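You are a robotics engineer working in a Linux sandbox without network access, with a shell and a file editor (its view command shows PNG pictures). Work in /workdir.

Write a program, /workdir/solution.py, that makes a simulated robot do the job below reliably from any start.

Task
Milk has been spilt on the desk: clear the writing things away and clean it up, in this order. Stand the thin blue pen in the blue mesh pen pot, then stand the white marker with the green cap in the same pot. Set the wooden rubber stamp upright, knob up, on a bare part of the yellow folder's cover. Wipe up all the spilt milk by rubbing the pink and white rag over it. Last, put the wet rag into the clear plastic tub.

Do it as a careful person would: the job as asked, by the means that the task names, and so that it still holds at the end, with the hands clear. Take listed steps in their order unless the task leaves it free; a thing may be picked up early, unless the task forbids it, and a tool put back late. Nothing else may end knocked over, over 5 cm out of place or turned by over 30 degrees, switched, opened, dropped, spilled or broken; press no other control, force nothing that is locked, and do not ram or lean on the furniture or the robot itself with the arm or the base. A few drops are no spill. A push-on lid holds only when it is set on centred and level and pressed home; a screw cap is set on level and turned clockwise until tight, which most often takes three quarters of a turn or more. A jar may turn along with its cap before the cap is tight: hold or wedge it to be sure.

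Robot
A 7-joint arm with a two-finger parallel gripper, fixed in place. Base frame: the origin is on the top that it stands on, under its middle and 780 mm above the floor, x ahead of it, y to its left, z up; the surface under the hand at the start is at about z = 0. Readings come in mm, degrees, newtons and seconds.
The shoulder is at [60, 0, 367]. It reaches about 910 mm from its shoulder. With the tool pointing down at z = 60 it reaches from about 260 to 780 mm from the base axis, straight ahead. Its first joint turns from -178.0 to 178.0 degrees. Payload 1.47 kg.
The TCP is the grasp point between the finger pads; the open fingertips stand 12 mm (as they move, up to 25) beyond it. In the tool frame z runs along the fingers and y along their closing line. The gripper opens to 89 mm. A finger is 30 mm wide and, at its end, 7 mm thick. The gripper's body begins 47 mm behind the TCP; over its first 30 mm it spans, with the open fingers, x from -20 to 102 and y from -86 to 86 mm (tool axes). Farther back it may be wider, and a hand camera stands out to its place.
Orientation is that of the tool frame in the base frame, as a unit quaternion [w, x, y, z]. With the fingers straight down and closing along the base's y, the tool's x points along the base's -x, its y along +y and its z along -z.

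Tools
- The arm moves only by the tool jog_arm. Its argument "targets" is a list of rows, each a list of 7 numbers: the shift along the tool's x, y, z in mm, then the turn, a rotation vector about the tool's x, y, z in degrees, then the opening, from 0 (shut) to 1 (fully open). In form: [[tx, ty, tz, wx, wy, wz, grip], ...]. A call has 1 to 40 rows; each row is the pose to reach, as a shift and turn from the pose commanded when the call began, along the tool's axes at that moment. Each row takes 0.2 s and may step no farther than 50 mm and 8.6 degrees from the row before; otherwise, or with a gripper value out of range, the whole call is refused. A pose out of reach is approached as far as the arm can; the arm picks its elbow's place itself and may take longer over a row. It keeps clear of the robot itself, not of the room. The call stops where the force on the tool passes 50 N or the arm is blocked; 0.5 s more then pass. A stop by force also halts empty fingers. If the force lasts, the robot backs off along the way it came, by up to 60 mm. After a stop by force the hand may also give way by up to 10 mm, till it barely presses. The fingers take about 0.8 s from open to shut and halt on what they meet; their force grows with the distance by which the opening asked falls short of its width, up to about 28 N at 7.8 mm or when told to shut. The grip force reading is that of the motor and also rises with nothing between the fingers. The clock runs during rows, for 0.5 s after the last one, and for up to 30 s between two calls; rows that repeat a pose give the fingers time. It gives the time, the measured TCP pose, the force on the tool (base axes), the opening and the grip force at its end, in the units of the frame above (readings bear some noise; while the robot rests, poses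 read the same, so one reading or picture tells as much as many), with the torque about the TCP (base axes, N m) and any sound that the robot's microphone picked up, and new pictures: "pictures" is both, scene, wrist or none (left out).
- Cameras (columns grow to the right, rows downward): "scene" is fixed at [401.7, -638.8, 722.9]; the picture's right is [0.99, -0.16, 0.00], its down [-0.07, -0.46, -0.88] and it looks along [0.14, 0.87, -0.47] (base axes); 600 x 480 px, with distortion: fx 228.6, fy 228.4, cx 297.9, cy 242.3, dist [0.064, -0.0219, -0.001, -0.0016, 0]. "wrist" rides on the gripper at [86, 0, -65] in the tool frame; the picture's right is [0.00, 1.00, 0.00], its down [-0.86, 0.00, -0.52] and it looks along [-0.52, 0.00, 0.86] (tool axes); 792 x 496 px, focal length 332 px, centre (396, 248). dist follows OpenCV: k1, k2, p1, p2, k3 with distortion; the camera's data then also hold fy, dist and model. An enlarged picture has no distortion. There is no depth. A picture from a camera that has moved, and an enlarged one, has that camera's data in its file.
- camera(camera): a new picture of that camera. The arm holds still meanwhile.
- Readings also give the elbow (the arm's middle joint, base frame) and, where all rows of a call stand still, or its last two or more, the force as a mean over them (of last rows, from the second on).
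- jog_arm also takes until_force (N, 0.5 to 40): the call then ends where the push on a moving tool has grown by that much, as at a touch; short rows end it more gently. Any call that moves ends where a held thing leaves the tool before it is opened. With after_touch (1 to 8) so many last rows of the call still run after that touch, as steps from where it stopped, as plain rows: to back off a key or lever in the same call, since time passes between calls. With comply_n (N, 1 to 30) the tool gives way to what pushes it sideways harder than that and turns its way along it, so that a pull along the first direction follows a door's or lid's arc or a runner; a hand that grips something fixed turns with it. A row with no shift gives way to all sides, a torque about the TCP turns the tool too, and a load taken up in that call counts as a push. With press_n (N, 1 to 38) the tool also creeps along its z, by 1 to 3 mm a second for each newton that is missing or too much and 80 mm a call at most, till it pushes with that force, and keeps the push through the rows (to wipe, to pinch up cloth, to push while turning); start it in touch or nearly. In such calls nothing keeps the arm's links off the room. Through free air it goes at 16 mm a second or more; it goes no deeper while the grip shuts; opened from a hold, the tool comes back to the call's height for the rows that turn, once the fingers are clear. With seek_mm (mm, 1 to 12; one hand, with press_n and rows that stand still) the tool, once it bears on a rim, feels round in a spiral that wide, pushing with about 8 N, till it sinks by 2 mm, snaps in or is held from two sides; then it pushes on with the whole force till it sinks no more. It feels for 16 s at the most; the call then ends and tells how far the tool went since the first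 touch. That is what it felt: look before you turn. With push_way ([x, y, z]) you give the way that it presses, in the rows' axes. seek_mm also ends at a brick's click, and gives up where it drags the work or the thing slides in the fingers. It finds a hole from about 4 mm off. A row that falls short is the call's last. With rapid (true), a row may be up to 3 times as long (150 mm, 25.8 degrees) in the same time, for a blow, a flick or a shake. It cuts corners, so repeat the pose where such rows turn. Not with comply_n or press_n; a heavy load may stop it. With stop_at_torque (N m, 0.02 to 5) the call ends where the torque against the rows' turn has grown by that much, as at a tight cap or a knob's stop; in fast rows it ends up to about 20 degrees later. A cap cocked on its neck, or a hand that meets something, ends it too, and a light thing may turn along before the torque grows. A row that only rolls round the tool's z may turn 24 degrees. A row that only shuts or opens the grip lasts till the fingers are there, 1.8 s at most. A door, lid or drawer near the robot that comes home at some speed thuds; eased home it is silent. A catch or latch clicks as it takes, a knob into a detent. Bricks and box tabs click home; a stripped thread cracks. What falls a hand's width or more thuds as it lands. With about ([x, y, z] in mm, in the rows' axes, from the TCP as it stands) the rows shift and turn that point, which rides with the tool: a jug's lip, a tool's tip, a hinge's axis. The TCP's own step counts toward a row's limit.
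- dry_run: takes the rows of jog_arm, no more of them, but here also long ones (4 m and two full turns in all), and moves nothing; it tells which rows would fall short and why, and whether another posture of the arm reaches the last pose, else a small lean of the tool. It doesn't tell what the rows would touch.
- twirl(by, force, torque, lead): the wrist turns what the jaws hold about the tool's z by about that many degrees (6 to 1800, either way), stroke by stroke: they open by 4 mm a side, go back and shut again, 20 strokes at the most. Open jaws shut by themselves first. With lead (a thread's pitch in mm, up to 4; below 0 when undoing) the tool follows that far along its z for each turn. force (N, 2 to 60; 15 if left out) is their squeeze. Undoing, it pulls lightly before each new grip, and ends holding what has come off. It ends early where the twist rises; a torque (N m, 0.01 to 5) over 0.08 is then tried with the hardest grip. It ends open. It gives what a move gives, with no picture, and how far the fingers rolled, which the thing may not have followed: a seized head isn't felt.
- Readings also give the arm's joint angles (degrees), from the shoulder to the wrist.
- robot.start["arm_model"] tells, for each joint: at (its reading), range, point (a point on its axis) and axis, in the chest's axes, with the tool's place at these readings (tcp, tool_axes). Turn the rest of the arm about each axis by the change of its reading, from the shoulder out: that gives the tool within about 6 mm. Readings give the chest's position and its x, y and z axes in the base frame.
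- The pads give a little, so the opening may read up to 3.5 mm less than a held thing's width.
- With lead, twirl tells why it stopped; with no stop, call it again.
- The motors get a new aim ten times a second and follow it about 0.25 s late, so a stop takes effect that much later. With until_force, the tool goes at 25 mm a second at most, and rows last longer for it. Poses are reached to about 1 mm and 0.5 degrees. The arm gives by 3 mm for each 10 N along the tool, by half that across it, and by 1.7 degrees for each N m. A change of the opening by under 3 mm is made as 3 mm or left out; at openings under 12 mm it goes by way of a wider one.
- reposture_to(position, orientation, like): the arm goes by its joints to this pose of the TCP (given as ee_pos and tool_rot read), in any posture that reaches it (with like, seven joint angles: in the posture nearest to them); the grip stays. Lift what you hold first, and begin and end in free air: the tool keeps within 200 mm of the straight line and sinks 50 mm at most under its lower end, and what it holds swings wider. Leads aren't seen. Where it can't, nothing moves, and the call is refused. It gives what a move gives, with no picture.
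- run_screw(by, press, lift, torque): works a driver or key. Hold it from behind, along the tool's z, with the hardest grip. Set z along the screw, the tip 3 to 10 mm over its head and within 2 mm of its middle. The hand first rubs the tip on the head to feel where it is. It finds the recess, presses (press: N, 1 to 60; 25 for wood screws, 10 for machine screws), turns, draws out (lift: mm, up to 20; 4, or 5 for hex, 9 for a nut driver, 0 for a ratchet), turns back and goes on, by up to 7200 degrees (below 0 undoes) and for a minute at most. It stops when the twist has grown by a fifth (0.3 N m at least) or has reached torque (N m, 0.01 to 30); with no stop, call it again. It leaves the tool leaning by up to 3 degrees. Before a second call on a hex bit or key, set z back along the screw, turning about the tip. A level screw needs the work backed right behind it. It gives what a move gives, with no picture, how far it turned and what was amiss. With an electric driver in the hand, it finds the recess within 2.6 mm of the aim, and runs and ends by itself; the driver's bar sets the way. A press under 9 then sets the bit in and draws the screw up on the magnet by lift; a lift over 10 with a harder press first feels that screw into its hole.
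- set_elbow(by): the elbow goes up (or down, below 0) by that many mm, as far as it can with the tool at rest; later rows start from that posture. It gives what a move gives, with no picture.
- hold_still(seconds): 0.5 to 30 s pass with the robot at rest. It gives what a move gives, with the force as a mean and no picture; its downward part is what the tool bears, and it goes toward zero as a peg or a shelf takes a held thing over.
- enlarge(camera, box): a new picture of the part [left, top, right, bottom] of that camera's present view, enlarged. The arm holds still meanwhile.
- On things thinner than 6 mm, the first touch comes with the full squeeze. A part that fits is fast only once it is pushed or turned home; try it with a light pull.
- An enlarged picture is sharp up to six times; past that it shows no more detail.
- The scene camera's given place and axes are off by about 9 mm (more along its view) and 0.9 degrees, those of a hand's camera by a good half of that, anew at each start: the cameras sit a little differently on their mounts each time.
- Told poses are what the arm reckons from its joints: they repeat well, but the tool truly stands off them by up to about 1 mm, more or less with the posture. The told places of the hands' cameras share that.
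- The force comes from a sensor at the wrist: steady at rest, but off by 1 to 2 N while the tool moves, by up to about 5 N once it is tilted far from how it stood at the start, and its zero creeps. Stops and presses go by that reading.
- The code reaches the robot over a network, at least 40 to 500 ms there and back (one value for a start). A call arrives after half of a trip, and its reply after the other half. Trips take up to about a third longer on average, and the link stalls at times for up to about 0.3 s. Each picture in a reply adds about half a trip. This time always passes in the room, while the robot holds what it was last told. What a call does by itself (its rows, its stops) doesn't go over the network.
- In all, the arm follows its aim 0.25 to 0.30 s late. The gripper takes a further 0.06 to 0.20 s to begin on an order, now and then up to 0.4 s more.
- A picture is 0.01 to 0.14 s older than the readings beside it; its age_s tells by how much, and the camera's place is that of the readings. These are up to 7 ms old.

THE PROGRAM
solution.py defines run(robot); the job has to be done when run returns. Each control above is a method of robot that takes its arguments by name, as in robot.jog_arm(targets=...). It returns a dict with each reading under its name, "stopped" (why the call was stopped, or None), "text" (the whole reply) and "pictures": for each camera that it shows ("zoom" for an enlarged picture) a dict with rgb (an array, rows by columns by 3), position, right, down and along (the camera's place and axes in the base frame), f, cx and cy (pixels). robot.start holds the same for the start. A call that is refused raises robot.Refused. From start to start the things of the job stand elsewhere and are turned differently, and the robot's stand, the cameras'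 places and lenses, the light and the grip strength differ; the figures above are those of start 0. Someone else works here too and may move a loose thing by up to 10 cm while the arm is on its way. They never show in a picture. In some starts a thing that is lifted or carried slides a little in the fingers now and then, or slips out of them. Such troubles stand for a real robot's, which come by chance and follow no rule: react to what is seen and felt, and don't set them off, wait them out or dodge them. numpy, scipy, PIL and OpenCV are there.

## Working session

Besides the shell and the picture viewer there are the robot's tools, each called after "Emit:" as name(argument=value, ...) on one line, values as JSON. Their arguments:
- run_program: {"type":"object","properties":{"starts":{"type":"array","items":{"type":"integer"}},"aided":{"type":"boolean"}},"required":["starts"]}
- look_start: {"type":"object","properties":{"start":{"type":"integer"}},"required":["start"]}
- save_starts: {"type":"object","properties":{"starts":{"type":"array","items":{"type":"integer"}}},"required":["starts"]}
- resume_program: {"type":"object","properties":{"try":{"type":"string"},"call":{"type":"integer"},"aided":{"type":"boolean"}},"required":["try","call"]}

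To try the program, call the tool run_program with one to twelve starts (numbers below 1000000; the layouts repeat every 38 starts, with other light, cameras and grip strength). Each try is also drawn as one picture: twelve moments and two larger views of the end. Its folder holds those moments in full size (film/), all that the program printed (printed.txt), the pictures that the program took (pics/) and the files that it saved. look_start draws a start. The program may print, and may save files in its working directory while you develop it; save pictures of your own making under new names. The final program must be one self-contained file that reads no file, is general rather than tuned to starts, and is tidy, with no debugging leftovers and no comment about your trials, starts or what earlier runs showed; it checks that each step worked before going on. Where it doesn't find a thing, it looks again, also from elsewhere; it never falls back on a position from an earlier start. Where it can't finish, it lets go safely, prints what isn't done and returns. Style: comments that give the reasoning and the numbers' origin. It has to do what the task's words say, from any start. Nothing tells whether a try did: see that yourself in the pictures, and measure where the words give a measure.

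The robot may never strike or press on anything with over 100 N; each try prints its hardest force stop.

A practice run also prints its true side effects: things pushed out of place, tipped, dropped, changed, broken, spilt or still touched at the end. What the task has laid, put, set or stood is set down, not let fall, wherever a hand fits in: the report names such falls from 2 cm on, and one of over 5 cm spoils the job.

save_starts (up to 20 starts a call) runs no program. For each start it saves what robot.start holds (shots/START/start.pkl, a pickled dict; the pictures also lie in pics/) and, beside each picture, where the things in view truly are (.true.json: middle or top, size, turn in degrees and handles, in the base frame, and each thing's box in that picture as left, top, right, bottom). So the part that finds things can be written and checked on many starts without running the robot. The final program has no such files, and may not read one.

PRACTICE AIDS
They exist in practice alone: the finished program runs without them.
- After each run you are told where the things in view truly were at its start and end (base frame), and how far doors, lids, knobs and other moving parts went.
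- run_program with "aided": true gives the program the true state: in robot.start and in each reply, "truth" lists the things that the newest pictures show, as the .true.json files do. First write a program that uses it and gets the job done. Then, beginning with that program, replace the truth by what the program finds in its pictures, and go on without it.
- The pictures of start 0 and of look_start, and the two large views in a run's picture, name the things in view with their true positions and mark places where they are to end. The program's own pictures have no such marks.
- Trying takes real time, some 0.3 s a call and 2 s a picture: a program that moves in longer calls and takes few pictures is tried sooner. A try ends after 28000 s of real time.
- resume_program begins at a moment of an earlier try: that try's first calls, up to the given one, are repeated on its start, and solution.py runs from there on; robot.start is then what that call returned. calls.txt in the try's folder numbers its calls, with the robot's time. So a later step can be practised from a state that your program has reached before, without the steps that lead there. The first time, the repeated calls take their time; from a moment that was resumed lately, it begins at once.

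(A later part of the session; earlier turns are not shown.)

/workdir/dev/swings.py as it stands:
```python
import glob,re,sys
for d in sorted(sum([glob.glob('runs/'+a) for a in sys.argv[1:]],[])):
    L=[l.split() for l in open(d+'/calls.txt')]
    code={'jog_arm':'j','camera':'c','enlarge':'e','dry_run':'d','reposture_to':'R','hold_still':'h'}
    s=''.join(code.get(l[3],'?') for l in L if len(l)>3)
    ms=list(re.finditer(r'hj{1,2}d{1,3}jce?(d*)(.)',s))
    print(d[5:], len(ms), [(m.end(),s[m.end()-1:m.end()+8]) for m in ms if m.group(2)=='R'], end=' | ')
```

Emit:
run_program(starts=[5098,5093,5072,5084])

```text
start 5098: the program ran to its end; ended at 475 s after 287 calls; force stops 0; side effects: none; picture: runs/061_start5098/film.png
truly, at the start (base frame, mm): pen middle [576.0, -79.0, 5.0], turned 37.0 degrees; pen pot middle [445.0, -74.0, 49.0], turned -86.0 degrees; marker pen middle [587.0, 120.0, 9.0], turned -135.0 degrees; rubber stamp middle [256.0, -46.0, 39.0], turned -20.0 degrees; yellow folder middle [553.0, 370.0, 25.0], turned 6.0 degrees; pink rag middle [817.0, 219.0, 8.0], its own corners [[751.0, 137.0, 1.0], [873.0, 185.0, 1.0], [892.0, 296.0, 5.0], [740.0, 297.0, 1.0]], 46% lying open; clear tub middle [450.0, 70.0, 30.0], turned 0.0 degrees
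truly, at the end (base frame, mm): pen middle [449.0, -78.0, 62.0], turned 96.0 degrees; pen pot middle [445.0, -74.0, 49.0], turned -86.0 degrees; marker pen middle [463.0, -66.0, 72.0], turned 142.0 degrees; rubber stamp middle [673.0, 312.0, 61.0], turned -36.0 degrees; yellow folder middle [553.0, 370.0, 25.0], turned 6.0 degrees; pink rag middle [450.0, 63.0, 25.0], its own corners [[463.0, 36.0, 20.0], [454.0, 48.0, 5.0], [434.0, 103.0, 5.0], [427.0, 57.0, 5.0]], 14% lying open; clear tub middle [450.0, 70.0, 30.0], turned 0.0 degrees; near lead plug middle [267.0, 259.0, 20.0], turned 125.0 degrees; near power lead middle [246.0, 236.0, 6.0]; crumpled plastic bag middle [262.0, 246.0, 4.0], its own corners [[159.0, 159.0, 7.0], [348.0, 169.0, 0.0], [366.0, 330.0, 1.0], [166.0, 328.0, 0.0]], 80% lying open; video lead middle [446.0, 307.0, 4.0]; near lead connector middle [232.0, 304.0, 9.0], turned -84.0 degrees; near video lead plug middle [319.0, 337.0, 8.0], turned -98.0 degrees; top paper sheet middle [485.0, 339.0, 26.0], its own corners [[399.0, 224.0, 14.0], [594.0, 244.0, 16.0], [572.0, 454.0, 37.0], [377.0, 433.0, 36.0]], 100% lying open; bottom paper sheet middle [487.0, 338.0, 25.0], its own corners [[396.0, 226.0, 14.0], [592.0, 239.0, 15.0], [578.0, 449.0, 36.0], [382.0, 436.0, 35.0]], 100% lying open; middle paper sheet middle [484.0, 340.0, 26.0], its own corners [[402.0, 222.0, 14.0], [596.0, 248.0, 17.0], [567.0, 457.0, 37.0], [373.0, 431.0, 35.0]], 100% lying open
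truly, parts that move: computer power button slides from 0 (shut) to 2 (open) mm: -0 at the start, -0 to -0 on the way, -0 at the end; lower blue folder cover turns from 0 (shut) to 178 (open) degrees: -0 at the start, -0 to -0 on the way, -0 at the end; upper blue folder cover turns from 0 (shut) to 178 (open) degrees: -0 at the start, -0 to -0 on the way, -0 at the end; yellow folder cover turns from 0 (shut) to 178 (open) degrees: -0 at the start, -0 to -0 on the way, -0 at the end; right ctrl key slides from 0 (shut) to 3 (open) mm: -0 at the start, -0 to 0.5 on the way, 0 at the end; right shift key slides from 0 (shut) to 3 (open) mm: -0 at the start, -0 to -0 on the way, -0 at the end; left key slides from 0 (shut) to 3 (open) mm: -0 at the start, -0 to -0 on the way, -0 at the end; down key slides from 0 (shut) to 3 (open) mm: -0 at the start, -0 to -0 on the way, -0 at the end
The job is done.

start 5093: the program ran to its end; ended at 610 s after 346 calls; force stops 0; side effects: none; picture: runs/061_start5093/film.png
truly, at the start (base frame, mm): pen middle [776.0, -81.0, 5.0], turned -13.0 degrees; pen pot middle [451.0, -81.0, 49.0], turned -82.0 degrees; marker pen middle [575.0, 7.0, 9.0], turned -108.0 degrees; rubber stamp middle [248.0, -3.0, 39.0], turned -13.0 degrees; yellow folder middle [553.0, 370.0, 25.0], turned 6.0 degrees; pink rag middle [817.0, 219.0, 8.0], its own corners [[751.0, 137.0, 1.0], [873.0, 185.0, 1.0], [892.0, 296.0, 5.0], [740.0, 297.0, 1.0]], 46% lying open; clear tub middle [391.0, 68.0, 30.0], turned 84.0 degrees
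truly, at the end (base frame, mm): pen middle [429.0, -96.0, 73.0], turned 27.0 degrees; pen pot middle [451.0, -81.0, 49.0], turned -82.0 degrees; marker pen middle [458.0, -73.0, 72.0], turned 26.0 degrees; rubber stamp middle [679.0, 311.0, 61.0], turned 106.0 degrees; yellow folder middle [553.0, 370.0, 25.0], turned 6.0 degrees; pink rag middle [373.0, 54.0, 24.0], its own corners [[349.0, 64.0, 12.0], [366.0, 54.0, 5.0], [395.0, 79.0, 5.0], [338.0, 76.0, 5.0]], 13% lying open; clear tub middle [391.0, 68.0, 30.0], turned 84.0 degrees; near power lead middle [246.0, 236.0, 6.0]; near lead plug middle [267.0, 259.0, 20.0], turned 125.0 degrees; crumpled plastic bag middle [262.0, 246.0, 4.0], its own corners [[159.0, 159.0, 7.0], [348.0, 169.0, 0.0], [366.0, 330.0, 1.0], [166.0, 328.0, 0.0]], 80% lying open; video lead middle [446.0, 307.0, 4.0]; near lead connector middle [232.0, 304.0, 9.0], turned -84.0 degrees; near video lead plug middle [319.0, 337.0, 8.0], turned -98.0 degrees; top paper sheet middle [486.0, 339.0, 26.0], its own corners [[399.0, 224.0, 14.0], [594.0, 244.0, 16.0], [572.0, 454.0, 37.0], [377.0, 433.0, 36.0]], 100% lying open; middle paper sheet middle [485.0, 340.0, 26.0], its own corners [[402.0, 222.0, 14.0], [596.0, 248.0, 17.0], [567.0, 457.0, 37.0], [373.0, 431.0, 35.0]], 100% lying open; bottom paper sheet middle [487.0, 338.0, 25.0], its own corners [[396.0, 226.0, 14.0], [592.0, 239.0, 15.0], [578.0, 450.0, 36.0], [382.0, 436.0, 35.0]], 100% lying open
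truly, parts that move: computer power button slides from 0 (shut) to 2 (open) mm: -0 at the start, -0 to -0 on the way, -0 at the end; lower blue folder cover turns from 0 (shut) to 178 (open) degrees: -0 at the start, -0 to -0 on the way, -0 at the end; upper blue folder cover turns from 0 (shut) to 178 (open) degrees: -0 at the start, -0 to -0 on the way, -0 at the end; yellow folder cover turns from 0 (shut) to 178 (open) degrees: -0 at the start, -0 to -0 on the way, -0 at the end; left key slides from 0 (shut) to 3 (open) mm: -0 at the start, -0 to -0 on the way, -0 at the end; down key slides from 0 (shut) to 3 (open) mm: -0 at the start, -0 to -0 on the way, -0 at the end; number pad zero key slides from 0 (shut) to 3 (open) mm: -0 at the start, -0 to -0 on the way, -0 at the end; right key slides from 0 (shut) to 3 (open) mm: -0 at the start, -0 to -0 on the way, -0 at the end
Trying again: the arm was stopped: stopped in row 8: the held thing left the tool; the commanded pose is now the measured one
Trying again: the arm was stopped: stopped in row 4: the held thing left the tool; the commanded pose is now the measured one
The job is done.

start 5072: the program ran to its end; ended at 548 s after 276 calls; force stops 0; side effects: none; picture: runs/061_start5072/film.png
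truly, at the start (base frame, mm): pen middle [684.0, -102.0, 5.0], turned 159.0 degrees; pen pot middle [488.0, -84.0, 49.0], turned -126.0 degrees; marker pen middle [593.0, 86.0, 9.0], turned 95.0 degrees; rubber stamp middle [197.0, -19.0, 39.0], turned 115.0 degrees; yellow folder middle [603.0, 370.0, 25.0], turned 6.0 degrees; pink rag middle [867.0, 219.0, 8.0], its own corners [[801.0, 137.0, 1.0], [923.0, 185.0, 1.0], [942.0, 296.0, 5.0], [790.0, 297.0, 1.0]], 46% lying open; clear tub middle [500.0, 70.0, 30.0], turned 0.0 degrees; computer case middle [325.0, 544.0, 145.0], turned -5.0 degrees; far lead connector middle [401.0, 349.0, 9.0], turned -92.0 degrees; top paper sheet middle [535.0, 339.0, 26.0], its own corners [[449.0, 224.0, 14.0], [644.0, 244.0, 16.0], [622.0, 454.0, 37.0], [427.0, 433.0, 35.0]], 100% lying open; middle paper sheet middle [535.0, 340.0, 26.0], its own corners [[452.0, 222.0, 14.0], [646.0, 248.0, 17.0], [617.0, 458.0, 37.0], [423.0, 431.0, 35.0]], 100% lying open; near video lead plug middle [369.0, 337.0, 8.0], turned -98.0 degrees; bottom paper sheet middle [537.0, 338.0, 25.0], its own corners [[446.0, 226.0, 14.0], [642.0, 239.0, 15.0], [628.0, 450.0, 36.0], [432.0, 436.0, 35.0]], 100% lying open; far lead plug middle [375.0, 429.0, 20.0], turned 150.0 degrees; video lead middle [496.0, 307.0, 4.0]; near lead plug middle [317.0, 259.0, 20.0], turned 125.0 degrees
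truly, at the end (base frame, mm): pen middle [484.0, -109.0, 72.0], turned 98.0 degrees; pen pot middle [488.0, -84.0, 49.0], turned -126.0 degrees; marker pen middle [481.0, -84.0, 66.0], turned 27.0 degrees; rubber stamp middle [730.0, 318.0, 62.0], turned 5.0 degrees; yellow folder middle [603.0, 370.0, 25.0], turned 6.0 degrees; pink rag middle [492.0, 83.0, 20.0], its own corners [[467.0, 88.0, 8.0], [473.0, 65.0, 6.0], [513.0, 92.0, 5.0], [533.0, 122.0, 6.0]], 18% lying open; clear tub middle [500.0, 70.0, 30.0], turned 0.0 degrees; near power lead middle [296.0, 236.0, 6.0]; near lead plug middle [317.0, 259.0, 20.0], turned 125.0 degrees; crumpled plastic bag middle [312.0, 246.0, 4.0], its own corners [[209.0, 159.0, 7.0], [398.0, 169.0, 0.0], [416.0, 330.0, 1.0], [216.0, 328.0, 0.0]], 80% lying open; near lead connector middle [282.0, 304.0, 9.0], turned -84.0 degrees; small bubble wrap scrap middle [255.0, 315.0, 18.0], its own corners [[240.0, 261.0, 10.0], [308.0, 296.0, 29.0], [269.0, 368.0, 7.0], [202.0, 331.0, 3.0]], 95% lying open; near video lead plug middle [369.0, 337.0, 8.0], turned -98.0 degrees; video lead middle [496.0, 307.0, 4.0]; far lead connector middle [401.0, 349.0, 9.0], turned -92.0 degrees; top paper sheet middle [535.0, 339.0, 26.0], its own corners [[449.0, 224.0, 14.0], [644.0, 244.0, 16.0], [622.0, 454.0, 37.0], [427.0, 433.0, 36.0]], 100% lying open
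truly, parts that move: computer power button slides from 0 (shut) to 2 (open) mm: -0 at the start, -0 to -0 on the way, -0 at the end; lower blue folder cover turns from 0 (shut) to 178 (open) degrees: -0 at the start, -0 to -0 on the way, -0 at the end; upper blue folder cover turns from 0 (shut) to 178 (open) degrees: -0 at the start, -0 to -0 on the way, -0 at the end; yellow folder cover turns from 0 (shut) to 178 (open) degrees: -0 at the start, -0 to -0 on the way, -0 at the end; socket one switch turns from -11 (shut) to 11 (open) degrees: -11 at the start, -11 to -11 on the way, -11 at the end; number pad zero key slides from 0 (shut) to 3 (open) mm: -0 at the start, -0 to -0 on the way, -0 at the end; left key slides from 0 (shut) to 3 (open) mm: -0 at the start, -0 to -0 on the way, -0 at the end; down key slides from 0 (shut) to 3 (open) mm: -0 at the start, -0 to -0 on the way, -0 at the end
The job is done.

start 5084: the program ran to its end; ended at 579 s after 311 calls; force stops 0; side effects: none; picture: runs/061_start5084/film.png
truly, at the start (base frame, mm): pen middle [784.0, -108.0, 5.0], turned 165.0 degrees; pen pot middle [464.0, -85.0, 49.0], turned -176.0 degrees; marker pen middle [623.0, 33.0, 9.0], turned -61.0 degrees; rubber stamp middle [220.0, 71.0, 39.0], turned -45.0 degrees; yellow folder middle [553.0, 370.0, 25.0], turned 6.0 degrees; pink rag middle [817.0, 219.0, 8.0], its own corners [[751.0, 137.0, 1.0], [873.0, 185.0, 1.0], [892.0, 296.0, 5.0], [740.0, 297.0, 1.0]], 46% lying open; clear tub middle [450.0, 70.0, 30.0], turned 0.0 degrees; top paper sheet middle [485.0, 339.0, 26.0], its own corners [[399.0, 224.0, 14.0], [594.0, 244.0, 16.0], [572.0, 454.0, 37.0], [377.0, 433.0, 35.0]], 100% lying open; middle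 paper sheet middle [485.0, 340.0, 26.0], its own corners [[402.0, 222.0, 14.0], [596.0, 248.0, 17.0], [567.0, 458.0, 37.0], [373.0, 431.0, 35.0]], 100% lying open; bottom paper sheet middle [487.0, 338.0, 25.0], its own corners [[396.0, 226.0, 14.0], [592.0, 239.0, 15.0], [578.0, 450.0, 36.0], [382.0, 436.0, 35.0]], 100% lying open; computer case middle [275.0, 544.0, 145.0], turned -5.0 degrees; video lead middle [446.0, 307.0, 4.0]; near video lead plug middle [319.0, 337.0, 8.0], turned -98.0 degrees; far lead connector middle [351.0, 349.0, 9.0], turned -92.0 degrees; near lead plug middle [267.0, 259.0, 20.0], turned 125.0 degrees; crumpled plastic bag middle [262.0, 246.0, 4.0], its own corners [[159.0, 159.0, 7.0], [348.0, 169.0, 0.0], [366.0, 330.0, 1.0], [166.0, 328.0, 0.0]], 80% lying open
truly, at the end (base frame, mm): pen middle [466.0, -105.0, 69.0], turned -90.0 degrees; pen pot middle [464.0, -85.0, 49.0], turned -176.0 degrees; marker pen middle [465.0, -87.0, 68.0], turned -90.0 degrees; rubber stamp middle [669.0, 320.0, 62.0], turned 82.0 degrees; yellow folder middle [553.0, 370.0, 25.0], turned 6.0 degrees; pink rag middle [455.0, 65.0, 21.0], its own corners [[437.0, 61.0, 14.0], [414.0, 48.0, 6.0], [457.0, 45.0, 5.0], [487.0, 58.0, 5.0]], 17% lying open; clear tub middle [450.0, 70.0, 30.0], turned 0.0 degrees; near power lead middle [246.0, 236.0, 6.0]; near lead plug middle [267.0, 259.0, 20.0], turned 125.0 degrees; crumpled plastic bag middle [262.0, 246.0, 4.0], its own corners [[159.0, 159.0, 7.0], [348.0, 169.0, 0.0], [366.0, 330.0, 1.0], [166.0, 328.0, 0.0]], 80% lying open; video lead middle [446.0, 307.0, 4.0]; near lead connector middle [232.0, 304.0, 9.0], turned -84.0 degrees; near video lead plug middle [319.0, 337.0, 8.0], turned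 -98.0 degrees; top paper sheet middle [486.0, 339.0, 26.0], its own corners [[399.0, 224.0, 14.0], [594.0, 244.0, 16.0], [572.0, 454.0, 37.0], [377.0, 433.0, 36.0]], 100% lying open; bottom paper sheet middle [487.0, 337.0, 25.0], its own corners [[396.0, 226.0, 14.0], [592.0, 239.0, 15.0], [578.0, 449.0, 36.0], [382.0, 436.0, 35.0]], 100% lying open; middle paper sheet middle [485.0, 340.0, 26.0], its own corners [[402.0, 222.0, 14.0], [596.0, 248.0, 17.0], [567.0, 457.0, 37.0], [373.0, 431.0, 35.0]], 100% lying open
truly, parts that move: computer power button slides from 0 (shut) to 2 (open) mm: -0 at the start, -0 to -0 on the way, -0 at the end; lower blue folder cover turns from 0 (shut) to 178 (open) degrees: -0 at the start, -0 to -0 on the way, -0 at the end; upper blue folder cover turns from 0 (shut) to 178 (open) degrees: -0 at the start, -0 to -0 on the way, -0 at the end; yellow folder cover turns from 0 (shut) to 178 (open) degrees: -0 at the start, -0 to -0 on the way, -0 at the end; right key slides from 0 (shut) to 3 (open) mm: -0 at the start, -0 to -0 on the way, -0 at the end; down key slides from 0 (shut) to 3 (open) mm: -0 at the start, -0 to -0 on the way, -0 at the end; left key slides from 0 (shut) to 3 (open) mm: -0 at the start, -0 to -0 on the way, -0 at the end; number pad zero key slides from 0 (shut) to 3 (open) mm: -0 at the start, -0 to -0 on the way, -0 at the end
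Trying again: the pen isn't in the fingers
The job is done.
```

```bash
cd /workdir; python dev/swings.py '061_*'; LAST=9 python dev/endcheck.py '061_*'
```

```text
061_start5072 3 [] | 061_start5084 3 [] | 061_start5093 5 [] | 061_start5098 3 [] | 
```

View /workdir/tmp/b.png

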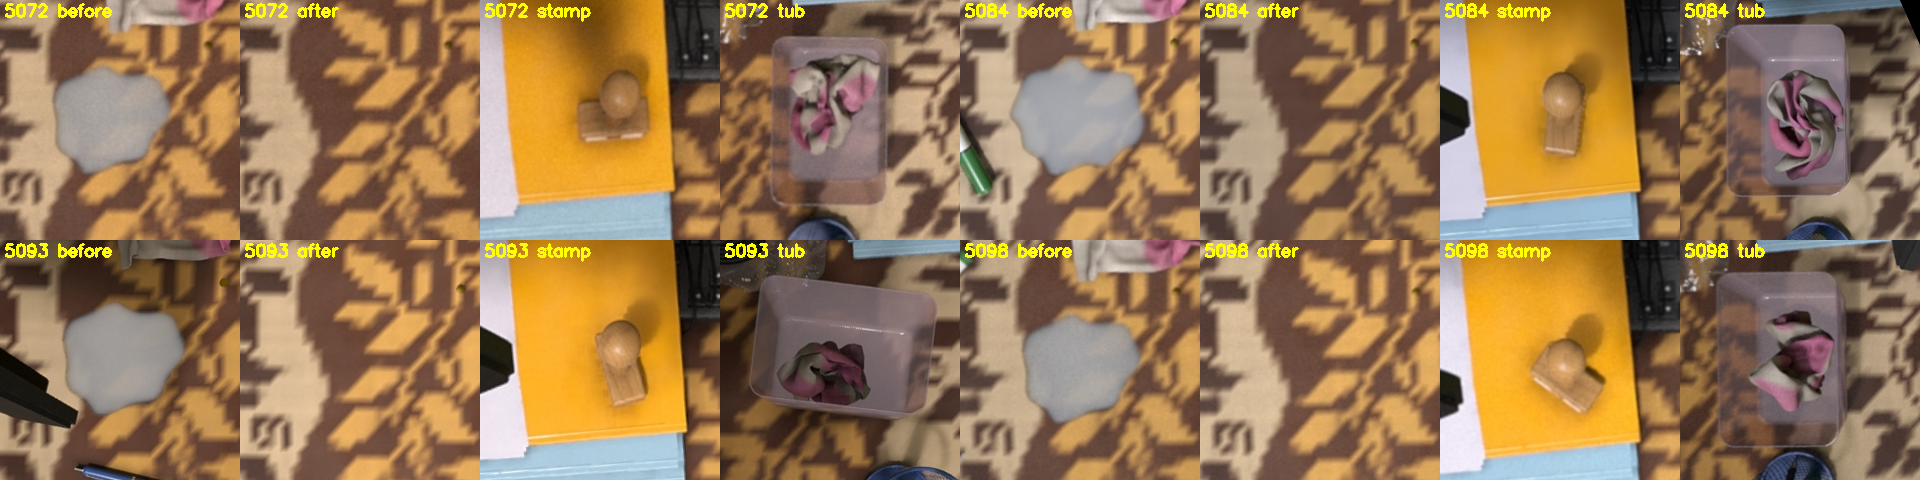

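```bash
cd /workdir; md5sum solution.py bak/solution_v10.py
```

```text
8d4b38f24cf866e1fe0fe463f4d9dc19  solution.py
8d4b38f24cf866e1fe0fe463f4d9dc19  bak/solution_v10.py
```

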